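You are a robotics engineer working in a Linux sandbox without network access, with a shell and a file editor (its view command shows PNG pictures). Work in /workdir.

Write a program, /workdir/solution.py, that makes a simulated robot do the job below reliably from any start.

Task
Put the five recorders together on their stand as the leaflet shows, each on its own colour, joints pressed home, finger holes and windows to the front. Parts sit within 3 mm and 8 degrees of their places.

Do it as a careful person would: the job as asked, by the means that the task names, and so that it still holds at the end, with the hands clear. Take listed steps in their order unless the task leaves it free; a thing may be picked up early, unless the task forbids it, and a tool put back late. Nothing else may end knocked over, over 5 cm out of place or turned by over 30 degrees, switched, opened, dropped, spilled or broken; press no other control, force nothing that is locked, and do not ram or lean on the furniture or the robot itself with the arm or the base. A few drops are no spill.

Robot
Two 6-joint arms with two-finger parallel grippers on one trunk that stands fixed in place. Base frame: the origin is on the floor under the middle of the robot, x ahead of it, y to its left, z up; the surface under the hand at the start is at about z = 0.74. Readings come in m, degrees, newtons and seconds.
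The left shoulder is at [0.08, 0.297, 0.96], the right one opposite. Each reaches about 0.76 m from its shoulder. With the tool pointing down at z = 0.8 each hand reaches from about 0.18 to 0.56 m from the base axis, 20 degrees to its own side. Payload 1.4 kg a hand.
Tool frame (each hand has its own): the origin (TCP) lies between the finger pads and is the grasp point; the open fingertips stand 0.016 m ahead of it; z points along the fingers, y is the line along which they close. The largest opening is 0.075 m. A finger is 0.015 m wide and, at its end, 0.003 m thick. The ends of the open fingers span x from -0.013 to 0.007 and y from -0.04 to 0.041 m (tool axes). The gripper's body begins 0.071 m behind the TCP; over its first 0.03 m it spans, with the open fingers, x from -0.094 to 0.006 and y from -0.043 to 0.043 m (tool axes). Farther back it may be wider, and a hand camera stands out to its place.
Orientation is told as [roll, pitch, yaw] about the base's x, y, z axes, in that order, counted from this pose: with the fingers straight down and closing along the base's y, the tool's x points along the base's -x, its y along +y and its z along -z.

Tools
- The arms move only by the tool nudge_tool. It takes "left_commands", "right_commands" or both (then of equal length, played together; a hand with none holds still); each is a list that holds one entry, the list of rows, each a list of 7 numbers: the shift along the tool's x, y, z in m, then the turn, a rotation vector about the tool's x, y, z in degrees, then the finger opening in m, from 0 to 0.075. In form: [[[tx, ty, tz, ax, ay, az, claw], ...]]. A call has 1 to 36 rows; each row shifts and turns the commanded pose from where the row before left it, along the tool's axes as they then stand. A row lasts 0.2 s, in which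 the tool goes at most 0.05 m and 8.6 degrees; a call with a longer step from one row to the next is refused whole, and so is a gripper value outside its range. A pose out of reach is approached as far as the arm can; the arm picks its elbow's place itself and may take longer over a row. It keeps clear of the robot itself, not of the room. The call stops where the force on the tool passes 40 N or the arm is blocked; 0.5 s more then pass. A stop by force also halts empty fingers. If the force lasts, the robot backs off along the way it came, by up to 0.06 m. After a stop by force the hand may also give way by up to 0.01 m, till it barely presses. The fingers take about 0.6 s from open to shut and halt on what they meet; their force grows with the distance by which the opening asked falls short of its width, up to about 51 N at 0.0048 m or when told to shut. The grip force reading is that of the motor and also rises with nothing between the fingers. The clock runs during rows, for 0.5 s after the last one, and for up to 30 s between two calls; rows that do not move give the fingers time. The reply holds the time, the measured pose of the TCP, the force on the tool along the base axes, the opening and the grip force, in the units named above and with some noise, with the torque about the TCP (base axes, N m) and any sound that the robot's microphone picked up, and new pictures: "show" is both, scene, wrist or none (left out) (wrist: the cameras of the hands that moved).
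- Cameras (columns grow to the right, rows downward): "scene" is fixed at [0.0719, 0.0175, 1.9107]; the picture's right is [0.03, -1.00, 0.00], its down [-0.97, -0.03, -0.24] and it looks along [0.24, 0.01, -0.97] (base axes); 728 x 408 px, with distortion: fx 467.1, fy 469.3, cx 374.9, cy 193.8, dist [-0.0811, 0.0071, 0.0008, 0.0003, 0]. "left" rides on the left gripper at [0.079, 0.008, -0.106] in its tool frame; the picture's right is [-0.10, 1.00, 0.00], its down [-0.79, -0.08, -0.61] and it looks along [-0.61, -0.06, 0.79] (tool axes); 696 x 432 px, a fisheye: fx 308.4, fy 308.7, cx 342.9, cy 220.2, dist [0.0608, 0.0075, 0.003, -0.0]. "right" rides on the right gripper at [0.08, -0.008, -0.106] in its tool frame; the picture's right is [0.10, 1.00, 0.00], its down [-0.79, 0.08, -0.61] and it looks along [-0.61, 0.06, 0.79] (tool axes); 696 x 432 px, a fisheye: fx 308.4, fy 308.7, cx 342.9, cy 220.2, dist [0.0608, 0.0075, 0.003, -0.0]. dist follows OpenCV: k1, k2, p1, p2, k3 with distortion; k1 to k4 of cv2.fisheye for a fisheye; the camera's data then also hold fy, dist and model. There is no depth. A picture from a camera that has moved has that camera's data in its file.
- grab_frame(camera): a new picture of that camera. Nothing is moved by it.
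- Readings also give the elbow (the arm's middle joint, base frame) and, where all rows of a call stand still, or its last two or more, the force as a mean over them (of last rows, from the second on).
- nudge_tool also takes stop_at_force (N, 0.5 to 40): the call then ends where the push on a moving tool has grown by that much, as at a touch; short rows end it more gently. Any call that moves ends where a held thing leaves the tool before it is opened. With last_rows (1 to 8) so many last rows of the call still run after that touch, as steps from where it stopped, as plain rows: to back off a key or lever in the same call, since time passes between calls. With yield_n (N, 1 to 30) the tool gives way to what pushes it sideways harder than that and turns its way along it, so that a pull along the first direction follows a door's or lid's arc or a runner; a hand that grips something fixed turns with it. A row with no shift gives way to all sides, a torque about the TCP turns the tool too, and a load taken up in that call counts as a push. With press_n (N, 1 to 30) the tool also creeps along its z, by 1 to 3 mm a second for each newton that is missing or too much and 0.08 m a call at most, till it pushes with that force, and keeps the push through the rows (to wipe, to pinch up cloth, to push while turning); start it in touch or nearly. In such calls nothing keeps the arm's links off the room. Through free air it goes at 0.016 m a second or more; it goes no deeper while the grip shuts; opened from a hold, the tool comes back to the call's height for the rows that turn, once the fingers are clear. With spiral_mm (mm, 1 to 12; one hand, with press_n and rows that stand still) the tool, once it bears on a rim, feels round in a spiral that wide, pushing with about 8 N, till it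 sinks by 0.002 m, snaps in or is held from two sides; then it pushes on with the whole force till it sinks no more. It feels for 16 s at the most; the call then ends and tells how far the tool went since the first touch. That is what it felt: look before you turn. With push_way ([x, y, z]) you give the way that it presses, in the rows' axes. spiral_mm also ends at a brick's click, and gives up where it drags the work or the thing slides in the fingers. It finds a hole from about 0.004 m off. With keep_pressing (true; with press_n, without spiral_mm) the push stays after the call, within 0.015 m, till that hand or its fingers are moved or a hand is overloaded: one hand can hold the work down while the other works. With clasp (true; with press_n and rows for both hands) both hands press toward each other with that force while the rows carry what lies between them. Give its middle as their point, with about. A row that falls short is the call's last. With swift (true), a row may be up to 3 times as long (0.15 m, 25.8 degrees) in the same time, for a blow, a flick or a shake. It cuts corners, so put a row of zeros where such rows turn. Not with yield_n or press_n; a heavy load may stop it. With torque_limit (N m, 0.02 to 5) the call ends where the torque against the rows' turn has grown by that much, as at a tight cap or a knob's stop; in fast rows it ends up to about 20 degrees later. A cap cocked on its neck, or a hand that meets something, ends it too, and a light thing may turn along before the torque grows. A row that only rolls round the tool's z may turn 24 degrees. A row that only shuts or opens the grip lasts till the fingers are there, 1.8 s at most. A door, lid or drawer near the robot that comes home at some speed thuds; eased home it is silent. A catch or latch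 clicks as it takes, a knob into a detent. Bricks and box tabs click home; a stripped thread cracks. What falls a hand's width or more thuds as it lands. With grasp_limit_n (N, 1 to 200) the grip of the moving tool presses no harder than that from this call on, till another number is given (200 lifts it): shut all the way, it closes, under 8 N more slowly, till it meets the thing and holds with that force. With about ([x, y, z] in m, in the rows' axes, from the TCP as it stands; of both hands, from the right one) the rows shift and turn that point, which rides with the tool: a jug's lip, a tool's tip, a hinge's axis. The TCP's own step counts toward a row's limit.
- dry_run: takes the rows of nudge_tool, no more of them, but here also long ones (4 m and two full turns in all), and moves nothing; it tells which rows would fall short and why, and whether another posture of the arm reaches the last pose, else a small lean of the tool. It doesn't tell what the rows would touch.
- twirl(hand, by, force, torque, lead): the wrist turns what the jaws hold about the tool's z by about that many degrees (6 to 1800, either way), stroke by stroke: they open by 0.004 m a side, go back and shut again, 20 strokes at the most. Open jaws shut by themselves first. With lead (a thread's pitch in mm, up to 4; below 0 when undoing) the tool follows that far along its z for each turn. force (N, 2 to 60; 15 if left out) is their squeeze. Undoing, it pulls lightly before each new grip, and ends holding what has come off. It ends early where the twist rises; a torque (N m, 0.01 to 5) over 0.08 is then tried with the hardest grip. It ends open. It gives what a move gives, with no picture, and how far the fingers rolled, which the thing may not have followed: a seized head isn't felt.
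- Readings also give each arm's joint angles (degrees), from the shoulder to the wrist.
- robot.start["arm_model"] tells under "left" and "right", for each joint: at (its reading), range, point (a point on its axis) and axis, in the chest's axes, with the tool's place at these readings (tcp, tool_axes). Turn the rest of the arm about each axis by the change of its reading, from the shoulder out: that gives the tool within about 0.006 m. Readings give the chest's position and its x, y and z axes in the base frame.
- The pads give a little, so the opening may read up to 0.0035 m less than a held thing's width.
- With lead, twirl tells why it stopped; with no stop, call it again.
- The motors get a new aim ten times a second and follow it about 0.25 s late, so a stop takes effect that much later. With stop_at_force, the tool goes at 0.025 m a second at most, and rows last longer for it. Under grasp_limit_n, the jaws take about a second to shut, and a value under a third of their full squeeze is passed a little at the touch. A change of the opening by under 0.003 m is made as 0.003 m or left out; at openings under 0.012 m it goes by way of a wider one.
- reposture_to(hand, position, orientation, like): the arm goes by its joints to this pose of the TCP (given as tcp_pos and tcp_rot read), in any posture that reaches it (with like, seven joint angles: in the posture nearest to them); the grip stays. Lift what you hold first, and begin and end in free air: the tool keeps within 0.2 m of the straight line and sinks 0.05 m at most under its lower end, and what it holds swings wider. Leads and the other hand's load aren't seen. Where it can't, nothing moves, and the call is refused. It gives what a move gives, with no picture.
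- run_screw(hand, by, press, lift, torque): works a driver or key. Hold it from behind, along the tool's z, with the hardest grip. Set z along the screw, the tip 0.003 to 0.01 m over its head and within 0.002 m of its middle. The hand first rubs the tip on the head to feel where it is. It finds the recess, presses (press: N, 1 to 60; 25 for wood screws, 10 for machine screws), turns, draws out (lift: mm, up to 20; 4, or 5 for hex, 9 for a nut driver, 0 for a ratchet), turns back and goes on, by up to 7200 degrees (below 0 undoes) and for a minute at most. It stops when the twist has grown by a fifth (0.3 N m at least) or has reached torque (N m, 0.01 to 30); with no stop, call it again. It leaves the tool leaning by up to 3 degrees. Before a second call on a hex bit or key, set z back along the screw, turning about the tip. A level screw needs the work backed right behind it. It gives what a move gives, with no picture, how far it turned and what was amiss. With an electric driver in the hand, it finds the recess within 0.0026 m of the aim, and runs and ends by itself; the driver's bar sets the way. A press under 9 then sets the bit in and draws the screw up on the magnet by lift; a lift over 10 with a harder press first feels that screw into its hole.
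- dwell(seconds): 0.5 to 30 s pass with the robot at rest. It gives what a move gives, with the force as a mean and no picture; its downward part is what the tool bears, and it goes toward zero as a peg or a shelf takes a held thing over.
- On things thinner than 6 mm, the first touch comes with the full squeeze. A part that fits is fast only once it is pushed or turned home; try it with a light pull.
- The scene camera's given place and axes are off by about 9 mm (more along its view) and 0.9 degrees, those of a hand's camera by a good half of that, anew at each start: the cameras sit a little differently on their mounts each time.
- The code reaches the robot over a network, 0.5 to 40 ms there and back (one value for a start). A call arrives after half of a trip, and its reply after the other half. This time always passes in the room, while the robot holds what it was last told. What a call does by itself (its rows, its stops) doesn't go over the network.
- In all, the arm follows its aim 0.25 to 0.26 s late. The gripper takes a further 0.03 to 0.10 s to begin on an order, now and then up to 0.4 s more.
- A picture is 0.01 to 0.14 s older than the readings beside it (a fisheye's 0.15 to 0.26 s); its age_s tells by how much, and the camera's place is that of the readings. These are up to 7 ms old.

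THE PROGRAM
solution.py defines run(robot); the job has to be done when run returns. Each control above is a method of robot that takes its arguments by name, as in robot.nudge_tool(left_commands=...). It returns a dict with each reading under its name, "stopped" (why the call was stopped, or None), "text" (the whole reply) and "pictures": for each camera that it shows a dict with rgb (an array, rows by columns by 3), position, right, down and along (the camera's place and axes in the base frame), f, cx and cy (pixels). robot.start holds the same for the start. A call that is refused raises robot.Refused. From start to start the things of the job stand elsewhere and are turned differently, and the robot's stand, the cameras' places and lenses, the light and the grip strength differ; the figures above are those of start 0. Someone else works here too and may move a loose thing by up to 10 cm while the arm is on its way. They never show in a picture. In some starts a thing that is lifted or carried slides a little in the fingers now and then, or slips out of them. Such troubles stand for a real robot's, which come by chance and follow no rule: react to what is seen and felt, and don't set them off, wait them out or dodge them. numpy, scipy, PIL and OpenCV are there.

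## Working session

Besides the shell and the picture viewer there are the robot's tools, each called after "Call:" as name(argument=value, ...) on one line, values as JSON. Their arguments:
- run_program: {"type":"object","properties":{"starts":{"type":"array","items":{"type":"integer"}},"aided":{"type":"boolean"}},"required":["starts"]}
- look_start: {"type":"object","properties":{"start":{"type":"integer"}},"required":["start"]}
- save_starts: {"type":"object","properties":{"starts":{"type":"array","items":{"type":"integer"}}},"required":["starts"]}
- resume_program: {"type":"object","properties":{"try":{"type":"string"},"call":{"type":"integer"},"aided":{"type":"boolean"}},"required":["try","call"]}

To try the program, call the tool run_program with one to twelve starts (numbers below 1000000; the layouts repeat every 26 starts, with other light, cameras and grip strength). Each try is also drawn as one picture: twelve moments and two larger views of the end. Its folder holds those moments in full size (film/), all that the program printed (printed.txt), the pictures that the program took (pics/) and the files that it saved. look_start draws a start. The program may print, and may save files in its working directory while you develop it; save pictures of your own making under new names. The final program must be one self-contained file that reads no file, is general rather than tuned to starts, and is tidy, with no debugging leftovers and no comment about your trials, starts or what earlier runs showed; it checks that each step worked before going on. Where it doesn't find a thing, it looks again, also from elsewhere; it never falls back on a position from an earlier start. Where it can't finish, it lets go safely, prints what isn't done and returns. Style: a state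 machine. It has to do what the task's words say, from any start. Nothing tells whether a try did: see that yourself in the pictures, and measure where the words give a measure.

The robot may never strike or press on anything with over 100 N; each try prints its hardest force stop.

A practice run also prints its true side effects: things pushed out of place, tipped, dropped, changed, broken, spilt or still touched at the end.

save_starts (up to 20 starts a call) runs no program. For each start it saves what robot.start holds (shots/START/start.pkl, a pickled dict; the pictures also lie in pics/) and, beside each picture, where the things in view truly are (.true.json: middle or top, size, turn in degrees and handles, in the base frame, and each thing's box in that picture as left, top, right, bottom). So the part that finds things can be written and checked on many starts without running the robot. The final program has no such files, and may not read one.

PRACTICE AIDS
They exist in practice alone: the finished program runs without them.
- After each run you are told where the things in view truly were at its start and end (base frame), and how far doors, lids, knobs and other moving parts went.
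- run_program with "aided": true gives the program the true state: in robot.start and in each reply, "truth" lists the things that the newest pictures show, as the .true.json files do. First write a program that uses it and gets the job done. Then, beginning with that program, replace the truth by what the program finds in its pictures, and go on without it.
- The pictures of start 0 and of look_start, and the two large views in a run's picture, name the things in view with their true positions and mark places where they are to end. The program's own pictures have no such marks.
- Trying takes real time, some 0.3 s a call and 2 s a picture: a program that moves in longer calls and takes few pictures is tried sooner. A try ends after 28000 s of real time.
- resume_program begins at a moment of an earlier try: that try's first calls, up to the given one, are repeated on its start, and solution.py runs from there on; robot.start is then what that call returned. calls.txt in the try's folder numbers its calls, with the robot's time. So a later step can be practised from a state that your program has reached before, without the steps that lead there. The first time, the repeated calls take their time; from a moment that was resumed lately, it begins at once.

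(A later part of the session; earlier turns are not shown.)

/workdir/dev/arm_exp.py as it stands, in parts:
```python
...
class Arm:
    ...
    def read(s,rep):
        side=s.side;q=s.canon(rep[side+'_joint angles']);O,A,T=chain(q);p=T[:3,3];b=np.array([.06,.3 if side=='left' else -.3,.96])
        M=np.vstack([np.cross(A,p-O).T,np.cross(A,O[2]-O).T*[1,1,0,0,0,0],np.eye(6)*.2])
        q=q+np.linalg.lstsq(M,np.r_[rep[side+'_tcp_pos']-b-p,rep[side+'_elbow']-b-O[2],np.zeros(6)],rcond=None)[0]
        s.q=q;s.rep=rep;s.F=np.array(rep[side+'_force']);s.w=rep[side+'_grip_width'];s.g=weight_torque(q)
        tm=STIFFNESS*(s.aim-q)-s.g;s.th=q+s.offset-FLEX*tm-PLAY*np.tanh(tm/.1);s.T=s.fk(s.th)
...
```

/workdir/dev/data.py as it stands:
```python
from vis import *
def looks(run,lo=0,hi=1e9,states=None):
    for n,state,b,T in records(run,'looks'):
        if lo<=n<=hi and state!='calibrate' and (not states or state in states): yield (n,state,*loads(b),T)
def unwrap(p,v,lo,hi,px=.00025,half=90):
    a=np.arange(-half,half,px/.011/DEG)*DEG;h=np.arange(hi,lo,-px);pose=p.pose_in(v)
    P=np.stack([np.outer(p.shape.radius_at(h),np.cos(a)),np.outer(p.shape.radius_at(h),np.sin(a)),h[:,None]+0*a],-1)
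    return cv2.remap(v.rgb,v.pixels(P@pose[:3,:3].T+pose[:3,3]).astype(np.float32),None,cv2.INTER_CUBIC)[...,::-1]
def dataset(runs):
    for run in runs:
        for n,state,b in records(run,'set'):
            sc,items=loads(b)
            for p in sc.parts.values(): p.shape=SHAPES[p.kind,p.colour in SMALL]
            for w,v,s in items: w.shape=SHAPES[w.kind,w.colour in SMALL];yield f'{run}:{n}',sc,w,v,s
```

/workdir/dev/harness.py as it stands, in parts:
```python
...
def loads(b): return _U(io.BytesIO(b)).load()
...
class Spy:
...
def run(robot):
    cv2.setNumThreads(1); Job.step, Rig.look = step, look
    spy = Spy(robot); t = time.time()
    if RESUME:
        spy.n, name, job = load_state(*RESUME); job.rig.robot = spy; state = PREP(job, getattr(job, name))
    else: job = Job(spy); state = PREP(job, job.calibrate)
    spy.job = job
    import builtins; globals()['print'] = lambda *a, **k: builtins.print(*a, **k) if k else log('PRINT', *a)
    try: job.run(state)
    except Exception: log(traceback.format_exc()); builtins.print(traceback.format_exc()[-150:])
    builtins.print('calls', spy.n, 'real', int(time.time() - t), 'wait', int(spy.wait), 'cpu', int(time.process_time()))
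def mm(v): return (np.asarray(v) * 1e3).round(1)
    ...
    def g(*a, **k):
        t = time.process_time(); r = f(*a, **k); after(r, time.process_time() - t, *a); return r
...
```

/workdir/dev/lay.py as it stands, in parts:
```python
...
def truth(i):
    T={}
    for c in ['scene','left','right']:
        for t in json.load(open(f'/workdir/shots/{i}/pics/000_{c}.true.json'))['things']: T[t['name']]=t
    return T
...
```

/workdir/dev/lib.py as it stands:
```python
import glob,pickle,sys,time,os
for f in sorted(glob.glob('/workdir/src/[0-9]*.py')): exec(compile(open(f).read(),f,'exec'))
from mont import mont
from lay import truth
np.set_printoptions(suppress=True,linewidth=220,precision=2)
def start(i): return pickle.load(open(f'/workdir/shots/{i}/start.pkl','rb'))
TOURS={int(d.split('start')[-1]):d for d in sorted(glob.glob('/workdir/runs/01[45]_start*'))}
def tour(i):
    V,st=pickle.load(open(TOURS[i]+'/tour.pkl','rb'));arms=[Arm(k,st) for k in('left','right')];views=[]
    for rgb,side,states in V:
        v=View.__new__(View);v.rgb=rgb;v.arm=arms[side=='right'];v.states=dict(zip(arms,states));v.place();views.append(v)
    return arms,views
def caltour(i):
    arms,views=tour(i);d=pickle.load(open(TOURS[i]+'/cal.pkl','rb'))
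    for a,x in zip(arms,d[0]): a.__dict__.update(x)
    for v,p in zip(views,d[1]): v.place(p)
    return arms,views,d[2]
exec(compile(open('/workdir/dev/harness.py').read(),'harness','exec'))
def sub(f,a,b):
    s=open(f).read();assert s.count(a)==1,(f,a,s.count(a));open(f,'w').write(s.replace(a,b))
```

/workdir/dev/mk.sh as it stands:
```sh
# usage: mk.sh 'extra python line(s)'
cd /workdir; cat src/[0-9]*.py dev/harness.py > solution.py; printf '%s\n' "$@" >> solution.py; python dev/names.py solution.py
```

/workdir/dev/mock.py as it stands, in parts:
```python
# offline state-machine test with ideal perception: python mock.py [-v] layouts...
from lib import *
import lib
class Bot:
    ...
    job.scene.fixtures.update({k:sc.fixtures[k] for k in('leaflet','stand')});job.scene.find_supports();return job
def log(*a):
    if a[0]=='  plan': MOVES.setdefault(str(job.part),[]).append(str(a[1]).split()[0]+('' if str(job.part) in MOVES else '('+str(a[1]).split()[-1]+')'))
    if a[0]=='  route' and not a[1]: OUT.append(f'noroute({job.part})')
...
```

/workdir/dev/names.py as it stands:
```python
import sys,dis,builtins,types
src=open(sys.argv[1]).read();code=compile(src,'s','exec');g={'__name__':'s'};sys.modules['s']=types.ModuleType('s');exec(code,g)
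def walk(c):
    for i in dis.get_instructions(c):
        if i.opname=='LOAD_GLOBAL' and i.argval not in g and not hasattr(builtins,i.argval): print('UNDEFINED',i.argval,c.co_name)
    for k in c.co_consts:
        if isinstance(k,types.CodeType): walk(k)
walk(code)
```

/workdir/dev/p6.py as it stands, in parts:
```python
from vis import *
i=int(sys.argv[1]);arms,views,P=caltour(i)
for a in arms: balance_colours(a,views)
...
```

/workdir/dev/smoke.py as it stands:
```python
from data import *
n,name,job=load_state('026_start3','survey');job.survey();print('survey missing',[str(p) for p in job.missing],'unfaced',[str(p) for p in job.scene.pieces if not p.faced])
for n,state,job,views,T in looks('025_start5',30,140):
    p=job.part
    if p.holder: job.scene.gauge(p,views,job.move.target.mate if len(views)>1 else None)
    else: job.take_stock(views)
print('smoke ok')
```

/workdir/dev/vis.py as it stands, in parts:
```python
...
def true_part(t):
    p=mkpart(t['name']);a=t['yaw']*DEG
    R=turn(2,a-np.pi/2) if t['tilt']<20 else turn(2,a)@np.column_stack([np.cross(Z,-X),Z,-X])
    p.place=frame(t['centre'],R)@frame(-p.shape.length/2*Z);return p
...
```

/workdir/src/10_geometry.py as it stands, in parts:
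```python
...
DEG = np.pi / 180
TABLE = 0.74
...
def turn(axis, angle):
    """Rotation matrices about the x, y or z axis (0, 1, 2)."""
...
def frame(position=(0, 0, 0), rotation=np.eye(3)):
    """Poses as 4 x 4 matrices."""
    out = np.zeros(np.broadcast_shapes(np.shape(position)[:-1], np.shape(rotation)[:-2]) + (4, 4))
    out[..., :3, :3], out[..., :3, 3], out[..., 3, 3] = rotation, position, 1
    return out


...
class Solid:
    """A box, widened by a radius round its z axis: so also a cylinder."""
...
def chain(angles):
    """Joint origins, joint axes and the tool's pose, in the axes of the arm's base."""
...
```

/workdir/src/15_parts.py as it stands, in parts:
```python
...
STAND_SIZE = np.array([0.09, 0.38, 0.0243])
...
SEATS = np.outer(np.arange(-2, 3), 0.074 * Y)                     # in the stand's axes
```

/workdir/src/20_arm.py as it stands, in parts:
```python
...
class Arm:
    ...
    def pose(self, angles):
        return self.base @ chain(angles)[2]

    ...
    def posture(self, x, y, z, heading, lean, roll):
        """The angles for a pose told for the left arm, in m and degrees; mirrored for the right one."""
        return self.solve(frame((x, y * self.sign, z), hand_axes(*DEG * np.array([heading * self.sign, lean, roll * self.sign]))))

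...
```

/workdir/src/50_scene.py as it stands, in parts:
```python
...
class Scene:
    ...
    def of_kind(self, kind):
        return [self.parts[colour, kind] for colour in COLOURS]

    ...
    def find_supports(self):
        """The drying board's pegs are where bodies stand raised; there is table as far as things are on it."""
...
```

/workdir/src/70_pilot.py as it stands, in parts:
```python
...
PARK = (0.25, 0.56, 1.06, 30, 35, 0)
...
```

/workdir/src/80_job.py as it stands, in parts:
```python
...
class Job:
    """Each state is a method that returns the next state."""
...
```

```bash
cd /workdir/dev; python - <<'EOF'
s=open('mock.py').read()
s=s.replace("from lib import *\n","from vis import *\n")
s=s.replace("def log(*a):","""STANDS={14:(.4,.05,3),15:(.45,.05,9),16:(.45,-.1,9),17:(.55,-.05,20),19:(.45,-.05,9),23:(.4,.1,13),25:(.45,0,9),8:(.45,0,9)}
_load=load
def load(i):
    seed,i=divmod(i,100)
    if not seed and i not in STANDS: return _load(i)
    b=Bot();b.start=start(i);job=Job(b);g=np.random.default_rng(seed*100+i);T=truth(i);sc=job.scene
    for a in job.rig.arms:
        a.offset=g.normal(0,[1,.4,.6,2.3,1.8,2.4])*DEG;a.reading=a.aim=a.posture(*PARK)-a.offset;a.command=chain(a.aim)[2];a.adrift=False
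    old=loads(open(f'jobs/{STANDS[i][2] if i in STANDS else i}.pkl','rb').read())[1]
    xy=T['recorder stand']['centre'][:2] if 'recorder stand' in T else STANDS[i][:2] if i in STANDS else old.fixtures['stand'].pose[:2,3]
    st=frame([*xy,TABLE+STAND_SIZE[2]],turn(2,np.pi))
    for seat,spot in zip(sc.of_kind('seat'),SEATS): seat.place=st@frame(spot)
    sc.fixtures.update(leaflet=old.fixtures['leaflet'],stand=Solid(st@frame(-STAND_SIZE/2*Z),STAND_SIZE/2))
    for p in sc.pieces: p.place=true_part(T[f'{p.colour} recorder {p.kind}']).place;p.faced=True
    sc.find_supports();return job
def log(*a):""")
open('mock.py','w').write(s)
EOF
(python mock.py 114 116 120 123 214 216 220 223 > /tmp/m1.txt 2>&1 &  python mock.py 314 316 320 323 108 115 117 119 > /tmp/m2.txt 2>&1; wait); cat /tmp/m1.txt /tmp/m2.txt | cut -c1-330
```

```text
114 moves 22 calls 303 t46 blh:L90/0.38lL55/0.40tL45/0.55! grh:R100/0.54lR90/0.38lR60/0.18!
116 moves 24 calls 323 t51 reh:L90/0.38lL55/0.58tL30/0.38! crh:R-90/0.72lL65/0.56tL40/0.55! noroute(brown body) {press (brown body): the left arm has no free way back}
120 moves 23 calls 299 t28 ref:NoneL60/0.85sL30/0.85!
123 moves 22 calls 299 t29 blh:L-55/0.57tL30/0.55tL30/0.72tR35/0.55!
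214 moves 22 calls 303 t43 blh:L90/0.38lL55/0.39tL45/0.55! grh:R100/0.54lR90/0.38lR60/0.18!
216 moves 22 calls 306 t41 reh:L90/0.38lL55/0.58tL30/0.38! crh:R-90/0.72lL65/0.56tL40/0.55! noroute(brown foot)
220 moves 23 calls 299 t28 ref:NoneL60/0.85sL30/0.85!
223 moves 21 calls 290 t28 brh:L80/0.38lL55/0.35tL35/0.55!
314 moves 22 calls 303 t51 blh:L90/0.38lL55/0.40tL45/0.55! grh:R100/0.54lR90/0.38lR60/0.18!
316 moves 23 calls 313 t37 reh:L90/0.38lL55/0.58tL30/0.38! crh:R-90/0.72lL65/0.56tL40/0.55!
320 moves 23 calls 299 t31 ref:NoneL60/0.85sL30/0.85!
323 moves 21 calls 287 t26 blh:L-55/0.57tL30/0.72tL35/0.72!
108 moves 26 calls 278 t35 brh:NoneNoneNoneNoneNoneNone crh:L90/0.38lL55/0.40tL35/0.55! grh:L90/0.38lL55/0.58tR50/0.38! {Not done: the brown head is not in its place}
115 moves 20 calls 281 t30 brh:L90/0.27lL55/0.40tL35/0.55!
117 moves 21 calls 293 t29 brh:L90/0.27lL55/0.39tR45/0.38!
119 moves 21 calls 293 t33 grh:L90/0.27lL55/0.58tR45/0.38!
```

```bash
cd /workdir; python - <<'EOF'
s=open('dev/harness.py').read()
s=s.replace("'cpu', int(time.process_time()))","'cpu', int(time.process_time()), 'MB', __import__('resource').getrusage(0).ru_maxrss >> 10)")
open('dev/harness.py','w').write(s)
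EOF
rm -rf runs/028_start* ; find store -type f -mmin +0 | wc -l; sh dev/mk.sh "STOP=lambda job,s: job.effort[job.part]>14"; (nohup sh -c 'while true; do echo $(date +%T) $(free -m | sed -n 2p); sleep 60; done' > /workdir/mem.txt 2>&1 &); cd dev; python smoke.py 2>&1 | tail -2
```

```text
6927
                              ~~~~^^^^^^^^^^^^^^^^^^^^^^^
FileNotFoundError: [Errno 2] No such file or directory: '/workdir/store/6e6e14592144b78c49249093e026a1d2.npz'
```

Call:
run_program(starts=[14,16,20,23,8,19,4,10], aided=true)

```text
start 14: the program ran to its end; ended at 1576 s after 690 calls; force stops 0; side effects: none; picture: runs/029_start14/film.png
truly, at the start (base frame, m): red recorder foot middle [0.394, 0.484, 0.765], turned 133.0 degrees; cream recorder foot middle [0.241, 0.059, 0.773], turned -118.0 degrees; brown recorder foot middle [0.448, -0.433, 0.773], turned -111.0 degrees; blue recorder foot middle [0.267, 0.25, 0.773], turned 4.0 degrees; green recorder foot middle [0.301, 0.055, 0.765], turned -98.0 degrees; red recorder body middle [0.358, -0.233, 0.817], turned -74.0 degrees; red recorder head middle [0.425, 0.577, 0.753], turned 97.0 degrees; cream recorder body middle [0.426, -0.197, 0.835], turned -111.0 degrees; cream recorder head middle [0.289, 0.429, 0.755], turned 135.0 degrees; brown recorder body middle [0.434, -0.327, 0.835], turned -66.0 degrees; brown recorder head middle [0.492, 0.01, 0.755], turned -82.0 degrees; blue recorder body middle [0.43, -0.262, 0.835], turned -96.0 degrees; blue recorder head middle [0.518, 0.426, 0.755], turned -127.0 degrees; green recorder body middle [0.362, -0.299, 0.817], turned -58.0 degrees; green recorder head middle [0.28, 0.135, 0.753], turned -156.0 degrees; drying board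 middle [0.395, -0.264, 0.762], turned -86.0 degrees
truly, at the end (base frame, m): red recorder foot middle [0.4, 0.198, 0.789], turned -88.0 degrees; cream recorder foot middle [0.4, 0.124, 0.797], turned -90.0 degrees; brown recorder foot middle [0.4, 0.049, 0.797], turned -92.0 degrees; blue recorder foot middle [0.4, -0.025, 0.797], turned -90.0 degrees; green recorder foot middle [0.401, -0.098, 0.789], turned -95.0 degrees; red recorder body middle [0.4, 0.198, 0.866], turned -92.0 degrees; red recorder head middle [0.4, 0.198, 0.961], turned -90.0 degrees; cream recorder body middle [0.4, 0.124, 0.896], turned -89.0 degrees; cream recorder head middle [0.4, 0.124, 1.019], turned -88.0 degrees; brown recorder body middle [0.4, 0.049, 0.896], turned -91.0 degrees; brown recorder head middle [0.4, 0.049, 1.019], turned -90.0 degrees; blue recorder body middle [0.4, -0.025, 0.896], turned -90.0 degrees; blue recorder head middle [0.4, -0.025, 1.019], turned -90.0 degrees; green recorder body middle [0.401, -0.098, 0.866], turned -93.0 degrees; green recorder head middle [0.4, -0.098, 0.961], turned -87.0 degrees
calls 690 real 2809 wait 2629 cpu 93 MB 242

start 16: the program ran to its end; ended at 2938 s after 1257 calls; force stops 0; side effects: none; picture: runs/029_start16/film.png
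truly, at the start (base frame, m): red recorder foot middle [0.35, -0.037, 0.765], turned -172.0 degrees; cream recorder foot middle [0.363, -0.652, 0.773], turned -174.0 degrees; brown recorder foot middle [0.581, -0.244, 0.773], turned -14.0 degrees; blue recorder foot middle [0.402, 0.358, 0.773], turned -79.0 degrees; green recorder foot middle [0.499, -0.607, 0.765], turned 40.0 degrees; red recorder body middle [0.377, -0.4, 0.817], turned -87.0 degrees; red recorder head middle [0.473, 0.171, 0.753], turned -143.0 degrees; cream recorder body middle [0.451, -0.379, 0.835], turned -124.0 degrees; cream recorder head middle [0.354, 0.096, 0.755], turned 105.0 degrees; brown recorder body middle [0.43, -0.507, 0.835], turned -79.0 degrees; brown recorder head middle [0.237, -0.071, 0.755], turned -47.0 degrees; blue recorder body middle [0.441, -0.443, 0.835], turned -109.0 degrees; blue recorder head middle [0.581, 0.009, 0.755], turned 56.0 degrees; green recorder body middle [0.366, -0.465, 0.817], turned -71.0 degrees; green recorder head middle [0.284, 0.253, 0.753], turned -66.0 degrees; drying board middle [0.406, -0.438, 0.762], turned -99.0 degrees
truly, at the end (base frame, m): brown recorder foot middle [0.45, -0.1, 0.797], turned -98.0 degrees; blue recorder foot middle [0.45, -0.174, 0.797], turned -93.0 degrees; green recorder foot middle [0.449, -0.248, 0.789], turned -83.0 degrees; red recorder head middle [0.45, 0.048, 0.961], turned -87.0 degrees; cream recorder body middle [0.45, -0.027, 0.896], turned -90.0 degrees; cream recorder head middle [0.45, -0.027, 1.019], turned -88.0 degrees; brown recorder body middle [0.45, -0.1, 0.896], turned -94.0 degrees; brown recorder head middle [0.45, -0.1, 1.019], turned -91.0 degrees; blue recorder body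 middle [0.45, -0.174, 0.896], turned -89.0 degrees; blue recorder head middle [0.45, -0.174, 1.019], turned -90.0 degrees; green recorder body middle [0.449, -0.248, 0.866], turned -86.0 degrees; green recorder head middle [0.45, -0.248, 0.961], turned 136.0 degrees; drying board middle [0.406, -0.438, 0.762], turned -99.0 degrees
calls 1257 real 6065 wait 5829 cpu 163 MB 401

start 20: the program ran to its end; ended at 1674 s after 725 calls; force stops 0; side effects: none; picture: runs/029_start20/film.png
truly, at the start (base frame, m): red recorder foot middle [0.776, 0.336, 0.765], turned -160.0 degrees; cream recorder foot middle [0.373, 0.011, 0.773], turned 13.0 degrees; brown recorder foot middle [0.666, -0.379, 0.773], turned 2.0 degrees; blue recorder foot middle [0.566, 0.324, 0.773], turned 36.0 degrees; green recorder foot middle [0.447, -0.08, 0.765], turned -53.0 degrees; red recorder body middle [0.442, -0.259, 0.817], turned -71.0 degrees; red recorder head middle [0.36, 0.244, 0.753], turned 64.0 degrees; cream recorder body middle [0.508, -0.219, 0.835], turned -108.0 degrees; cream recorder head middle [0.424, 0.229, 0.755], turned 60.0 degrees; brown recorder body middle [0.524, -0.348, 0.835], turned -63.0 degrees; brown recorder head middle [0.444, 0.134, 0.755], turned -124.0 degrees; blue recorder body middle [0.516, -0.283, 0.835], turned -93.0 degrees; blue recorder head middle [0.704, 0.235, 0.755], turned -1.0 degrees; green recorder body middle [0.451, -0.325, 0.817], turned -55.0 degrees; green recorder head middle [0.49, 0.497, 0.753], turned -63.0 degrees; drying board middle [0.481, -0.288, 0.762], turned -83.0 degrees
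truly, at the end (base frame, m): red recorder foot middle [0.549, 0.198, 0.789], turned -91.0 degrees; cream recorder foot middle [0.55, 0.124, 0.797], turned -88.0 degrees; brown recorder foot middle [0.55, 0.05, 0.797], turned -89.0 degrees; blue recorder foot middle [0.55, -0.024, 0.797], turned -91.0 degrees; green recorder foot middle [0.551, -0.098, 0.789], turned -91.0 degrees; red recorder body middle [0.549, 0.198, 0.866], turned -88.0 degrees; red recorder head middle [0.549, 0.198, 0.96], turned -92.0 degrees; cream recorder body middle [0.55, 0.124, 0.896], turned -90.0 degrees; cream recorder head middle [0.55, 0.124, 1.019], turned -90.0 degrees; brown recorder body middle [0.55, 0.05, 0.896], turned -91.0 degrees; brown recorder head middle [0.55, 0.05, 1.019], turned -90.0 degrees; blue recorder body middle [0.55, -0.024, 0.896], turned -92.0 degrees; blue recorder head middle [0.55, -0.024, 1.019], turned -91.0 degrees; green recorder body middle [0.551, -0.098, 0.866], turned -90.0 degrees; green recorder head middle [0.551, -0.098, 0.96], turned -89.0 degrees
calls 725 real 3112 wait 2929 cpu 92 MB 242

start 23: the program ran to its end; ended at 899 s after 384 calls; force stops 0; side effects: none; picture: runs/029_start23/film.png
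truly, at the start (base frame, m): red recorder foot middle [0.317, 0.136, 0.765], turned 66.0 degrees; cream recorder foot middle [0.532, -0.013, 0.773], turned -160.0 degrees; brown recorder foot middle [0.275, -0.072, 0.773], turned 26.0 degrees; blue recorder foot middle [0.242, 0.227, 0.773], turned -28.0 degrees; green recorder foot middle [0.271, -0.302, 0.765], turned -24.0 degrees; red recorder body middle [0.384, -0.231, 0.817], turned -78.0 degrees; red recorder head middle [0.385, 0.457, 0.753], turned -1.0 degrees; cream recorder body middle [0.455, -0.2, 0.835], turned -115.0 degrees; cream recorder head middle [0.611, 0.307, 0.755], turned -92.0 degrees; brown recorder body middle [0.454, -0.33, 0.835], turned -70.0 degrees; brown recorder head middle [0.224, 0.513, 0.755], turned 179.0 degrees; blue recorder body middle [0.454, -0.265, 0.835], turned -100.0 degrees; blue recorder head middle [0.527, 0.163, 0.755], turned -55.0 degrees; green recorder body middle [0.384, -0.297, 0.817], turned -62.0 degrees; green recorder head middle [0.496, 0.564, 0.753], turned 86.0 degrees; recorder stand middle [0.4, 0.1, 0.773], turned -90.0 degrees
truly, at the end (base frame, m): red recorder foot middle [0.401, 0.248, 0.789], turned -89.0 degrees; cream recorder foot middle [0.4, 0.174, 0.797], turned -90.0 degrees; brown recorder foot middle [0.4, 0.1, 0.797], turned -95.0 degrees; blue recorder foot middle [0.4, 0.026, 0.797], turned -88.0 degrees; green recorder foot middle [0.401, -0.048, 0.789], turned -94.0 degrees; red recorder body middle [0.401, 0.248, 0.866], turned -89.0 degrees; red recorder head middle [0.308, 0.385, 0.787], turned -110.0 degrees; cream recorder body middle [0.4, 0.174, 0.896], turned -90.0 degrees; cream recorder head middle [0.365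, 0.555, 0.801], turned -56.0 degrees; brown recorder body middle [0.4, 0.1, 0.896], turned -95.0 degrees; brown recorder head middle [0.224, 0.513, 0.755], turned 179.0 degrees; blue recorder body middle [0.4, 0.026, 0.896], turned -88.0 degrees; blue recorder head middle [0.519, 0.373, 0.801], turned 123.0 degrees; green recorder body middle [0.401, -0.048, 0.866], turned -90.0 degrees; green recorder head middle [0.496, 0.564, 0.753], turned 86.0 degrees; recorder stand middle [0.4, 0.1, 0.773], turned -90.0 degrees
calls 384 real 1518 wait 1352 cpu 81 MB 304

start 8: the program ran to its end; ended at 1684 s after 705 calls; force stops 0; side effects: none; picture: runs/029_start8/film.png
truly, at the start (base frame, m): red recorder foot middle [0.29, 0.125, 0.765], turned 113.0 degrees; cream recorder foot middle [0.625, -0.501, 0.773], turned 169.0 degrees; brown recorder foot middle [0.312, -0.171, 0.773], turned 106.0 degrees; blue recorder foot middle [0.371, -0.011, 0.773], turned -53.0 degrees; green recorder foot middle [0.313, -0.343, 0.765], turned 72.0 degrees; red recorder body middle [0.499, -0.282, 0.817], turned -88.0 degrees; red recorder head middle [0.515, 0.494, 0.753], turned -27.0 degrees; cream recorder body middle [0.573, -0.264, 0.835], turned -125.0 degrees; cream recorder head middle [0.508, 0.27, 0.755], turned -143.0 degrees; brown recorder body middle [0.55, -0.391, 0.835], turned -80.0 degrees; brown recorder head middle [0.615, 0.075, 0.755], turned -99.0 degrees; blue recorder body middle [0.562, -0.328, 0.835], turned -110.0 degrees; blue recorder head middle [0.312, 0.446, 0.755], turned 65.0 degrees; green recorder body middle [0.487, -0.347, 0.817], turned -72.0 degrees; green recorder head middle [0.51, 0.37, 0.753], turned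 -166.0 degrees; drying board middle [0.527, -0.321, 0.762], turned -100.0 degrees
truly, at the end (base frame, m): red recorder foot middle [0.5, 0.148, 0.789], turned -87.0 degrees; cream recorder foot middle [0.5, 0.074, 0.797], turned -85.0 degrees; brown recorder foot middle [0.5, 0.0, 0.797], turned -89.0 degrees; blue recorder foot middle [0.501, -0.074, 0.797], turned -81.0 degrees; green recorder foot middle [0.5, -0.148, 0.789], turned -90.0 degrees; red recorder body middle [0.5, 0.148, 0.866], turned -87.0 degrees; red recorder head middle [0.5, 0.148, 0.96], turned -88.0 degrees; cream recorder body middle [0.5, 0.074, 0.896], turned -88.0 degrees; cream recorder head middle [0.499, 0.074, 1.019], turned -90.0 degrees; brown recorder body middle [0.5, 0.0, 0.896], turned -89.0 degrees; brown recorder head middle [0.5, 0.0, 1.019], turned -93.0 degrees; blue recorder body middle [0.501, -0.074, 0.896], turned -80.0 degrees; blue recorder head middle [0.5, -0.074, 1.019], turned -102.0 degrees; green recorder body middle [0.5, -0.148, 0.866], turned -88.0 degrees; green recorder head middle [0.5, -0.148, 0.96], turned -88.0 degrees
calls 705 real 2976 wait 2772 cpu 107 MB 250

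start 19: the program ran to its end; ended at 1918 s after 789 calls; force stops 0; side effects: none; picture: runs/029_start19/film.png
truly, at the start (base frame, m): red recorder foot middle [0.262, -0.126, 0.765], turned -162.0 degrees; cream recorder foot middle [0.519, -0.331, 0.773], turned 9.0 degrees; brown recorder foot middle [0.267, -0.516, 0.773], turned 77.0 degrees; blue recorder foot middle [0.277, 0.261, 0.773], turned 82.0 degrees; green recorder foot middle [0.324, -0.192, 0.765], turned 25.0 degrees; red recorder body middle [0.374, -0.318, 0.817], turned -87.0 degrees; red recorder head middle [0.366, 0.318, 0.753], turned -38.0 degrees; cream recorder body middle [0.448, -0.297, 0.835], turned -124.0 degrees; cream recorder head middle [0.342, 0.195, 0.755], turned 15.0 degrees; brown recorder body middle [0.428, -0.425, 0.835], turned -79.0 degrees; brown recorder head middle [0.28, 0.089, 0.755], turned 20.0 degrees; blue recorder body middle [0.438, -0.361, 0.835], turned -109.0 degrees; blue recorder head middle [0.425, 0.46, 0.755], turned -61.0 degrees; green recorder body middle [0.363, -0.383, 0.817], turned -71.0 degrees; green recorder head middle [0.546, 0.29, 0.753], turned 174.0 degrees; drying board middle [0.403, -0.356, 0.762], turned -99.0 degrees
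truly, at the end (base frame, m): red recorder foot middle [0.45, 0.097, 0.789], turned -91.0 degrees; cream recorder foot middle [0.45, 0.024, 0.797], turned -92.0 degrees; brown recorder foot middle [0.451, -0.05, 0.797], turned -90.0 degrees; blue recorder foot middle [0.45, -0.124, 0.797], turned -91.0 degrees; green recorder foot middle [0.45, -0.198, 0.789], turned -79.0 degrees; red recorder body middle [0.45, 0.097, 0.866], turned -92.0 degrees; red recorder head middle [0.45, 0.097, 0.961], turned -91.0 degrees; cream recorder body middle [0.45, 0.024, 0.896], turned -91.0 degrees; cream recorder head middle [0.45, 0.024, 1.019], turned -89.0 degrees; brown recorder body middle [0.451, -0.05, 0.896], turned -90.0 degrees; brown recorder head middle [0.451, -0.05, 1.019], turned -91.0 degrees; blue recorder body middle [0.45, -0.124, 0.896], turned -90.0 degrees; blue recorder head middle [0.45, -0.124, 1.019], turned -89.0 degrees; green recorder body middle [0.45, -0.198, 0.866], turned -79.0 degrees; green recorder head middle [0.45, -0.198, 0.961], turned -97.0 degrees; drying board middle [0.403, -0.356, 0.762], turned -99.0 degrees
calls 789 real 3295 wait 3108 cpu 101 MB 254

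start 4: the program ran to its end; ended at 1687 s after 723 calls; force stops 0; side effects: none; picture: runs/029_start4/film.png
truly, at the start (base frame, m): red recorder foot middle [0.453, 0.246, 0.765], turned 81.0 degrees; cream recorder foot middle [0.308, -0.521, 0.773], turned 9.0 degrees; brown recorder foot middle [0.244, -0.375, 0.773], turned 92.0 degrees; blue recorder foot middle [0.276, -0.066, 0.773], turned 105.0 degrees; green recorder foot middle [0.286, -0.194, 0.765], turned -142.0 degrees; red recorder body middle [0.334, -0.338, 0.817], turned -91.0 degrees; red recorder head middle [0.28, 0.332, 0.753], turned -63.0 degrees; cream recorder body middle [0.409, -0.323, 0.835], turned -128.0 degrees; cream recorder head middle [0.396, 0.318, 0.755], turned -10.0 degrees; brown recorder body middle [0.38, -0.449, 0.835], turned -83.0 degrees; brown recorder head middle [0.515, 0.306, 0.755], turned -94.0 degrees; blue recorder body middle [0.395, -0.386, 0.835], turned -113.0 degrees; blue recorder head middle [0.604, 0.168, 0.755], turned 104.0 degrees; green recorder body middle [0.319, -0.402, 0.817], turned -75.0 degrees; green recorder head middle [0.431, 0.425, 0.753], turned 95.0 degrees; drying board middle [0.361, -0.378, 0.762], turned -103.0 degrees
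truly, at the end (base frame, m): red recorder foot middle [0.449, 0.098, 0.789], turned -94.0 degrees; cream recorder foot middle [0.45, 0.024, 0.797], turned -90.0 degrees; brown recorder foot middle [0.45, -0.05, 0.797], turned -91.0 degrees; blue recorder foot middle [0.45, -0.124, 0.797], turned -84.0 degrees; green recorder foot middle [0.45, -0.198, 0.789], turned -90.0 degrees; red recorder body middle [0.449, 0.098, 0.866], turned -94.0 degrees; red recorder head middle [0.449, 0.098, 0.961], turned -92.0 degrees; cream recorder body middle [0.45, 0.024, 0.896], turned -89.0 degrees; cream recorder head middle [0.45, 0.024, 1.019], turned -90.0 degrees; brown recorder body middle [0.45, -0.05, 0.896], turned -90.0 degrees; brown recorder head middle [0.45, -0.05, 1.019], turned -90.0 degrees; blue recorder body middle [0.45, -0.124, 0.896], turned -83.0 degrees; blue recorder head middle [0.45, -0.124, 1.019], turned -99.0 degrees; green recorder body middle [0.45, -0.198, 0.866], turned -90.0 degrees; green recorder head middle [0.45, -0.198, 0.961], turned 168.0 degrees; drying board middle [0.361, -0.378, 0.762], turned -103.0 degrees
calls 723 real 2893 wait 2716 cpu 90 MB 238

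start 10: the program ran to its end; ended at 1971 s after 806 calls; force stops 0; side effects: none; picture: runs/029_start10/film.png
truly, at the start (base frame, m): red recorder foot middle [0.292, 0.289, 0.765], turned 145.0 degrees; cream recorder foot middle [0.598, -0.333, 0.773], turned 26.0 degrees; brown recorder foot middle [0.539, -0.135, 0.773], turned 178.0 degrees; blue recorder foot middle [0.3, 0.4, 0.773], turned 88.0 degrees; green recorder foot middle [0.316, -0.369, 0.765], turned 133.0 degrees; red recorder body middle [0.397, -0.226, 0.817], turned -74.0 degrees; red recorder head middle [0.391, 0.298, 0.753], turned 119.0 degrees; cream recorder body middle [0.465, -0.189, 0.835], turned -111.0 degrees; cream recorder head middle [0.66, 0.262, 0.755], turned -18.0 degrees; brown recorder body middle [0.473, -0.319, 0.835], turned -66.0 degrees; brown recorder head middle [0.656, 0.445, 0.755], turned -58.0 degrees; blue recorder body middle [0.469, -0.254, 0.835], turned -96.0 degrees; blue recorder head middle [0.447, 0.468, 0.755], turned -138.0 degrees; green recorder body middle [0.401, -0.292, 0.817], turned -58.0 degrees; green recorder head middle [0.616, 0.119, 0.753], turned -29.0 degrees; drying board middle [0.434, -0.257, 0.762], turned -86.0 degrees
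truly, at the end (base frame, m): red recorder foot middle [0.5, 0.247, 0.789], turned -91.0 degrees; cream recorder foot middle [0.501, 0.174, 0.797], turned -86.0 degrees; brown recorder foot middle [0.5, 0.099, 0.797], turned -87.0 degrees; blue recorder foot middle [0.501, 0.025, 0.797], turned -93.0 degrees; green recorder foot middle [0.501, -0.048, 0.789], turned -90.0 degrees; red recorder body middle [0.5, 0.247, 0.866], turned -88.0 degrees; red recorder head middle [0.5, 0.247, 0.961], turned -88.0 degrees; cream recorder body middle [0.501, 0.174, 0.896], turned -91.0 degrees; cream recorder head middle [0.501, 0.174, 1.019], turned -94.0 degrees; brown recorder body middle [0.5, 0.099, 0.896], turned -88.0 degrees; brown recorder head middle [0.5, 0.099, 1.019], turned -90.0 degrees; blue recorder body middle [0.501, 0.025, 0.896], turned -89.0 degrees; blue recorder head middle [0.5, 0.025, 1.019], turned -92.0 degrees; green recorder body middle [0.501, -0.048, 0.866], turned -90.0 degrees; green recorder head middle [0.501, -0.048, 0.96], turned -91.0 degrees
calls 806 real 3207 wait 3021 cpu 114 MB 288
```

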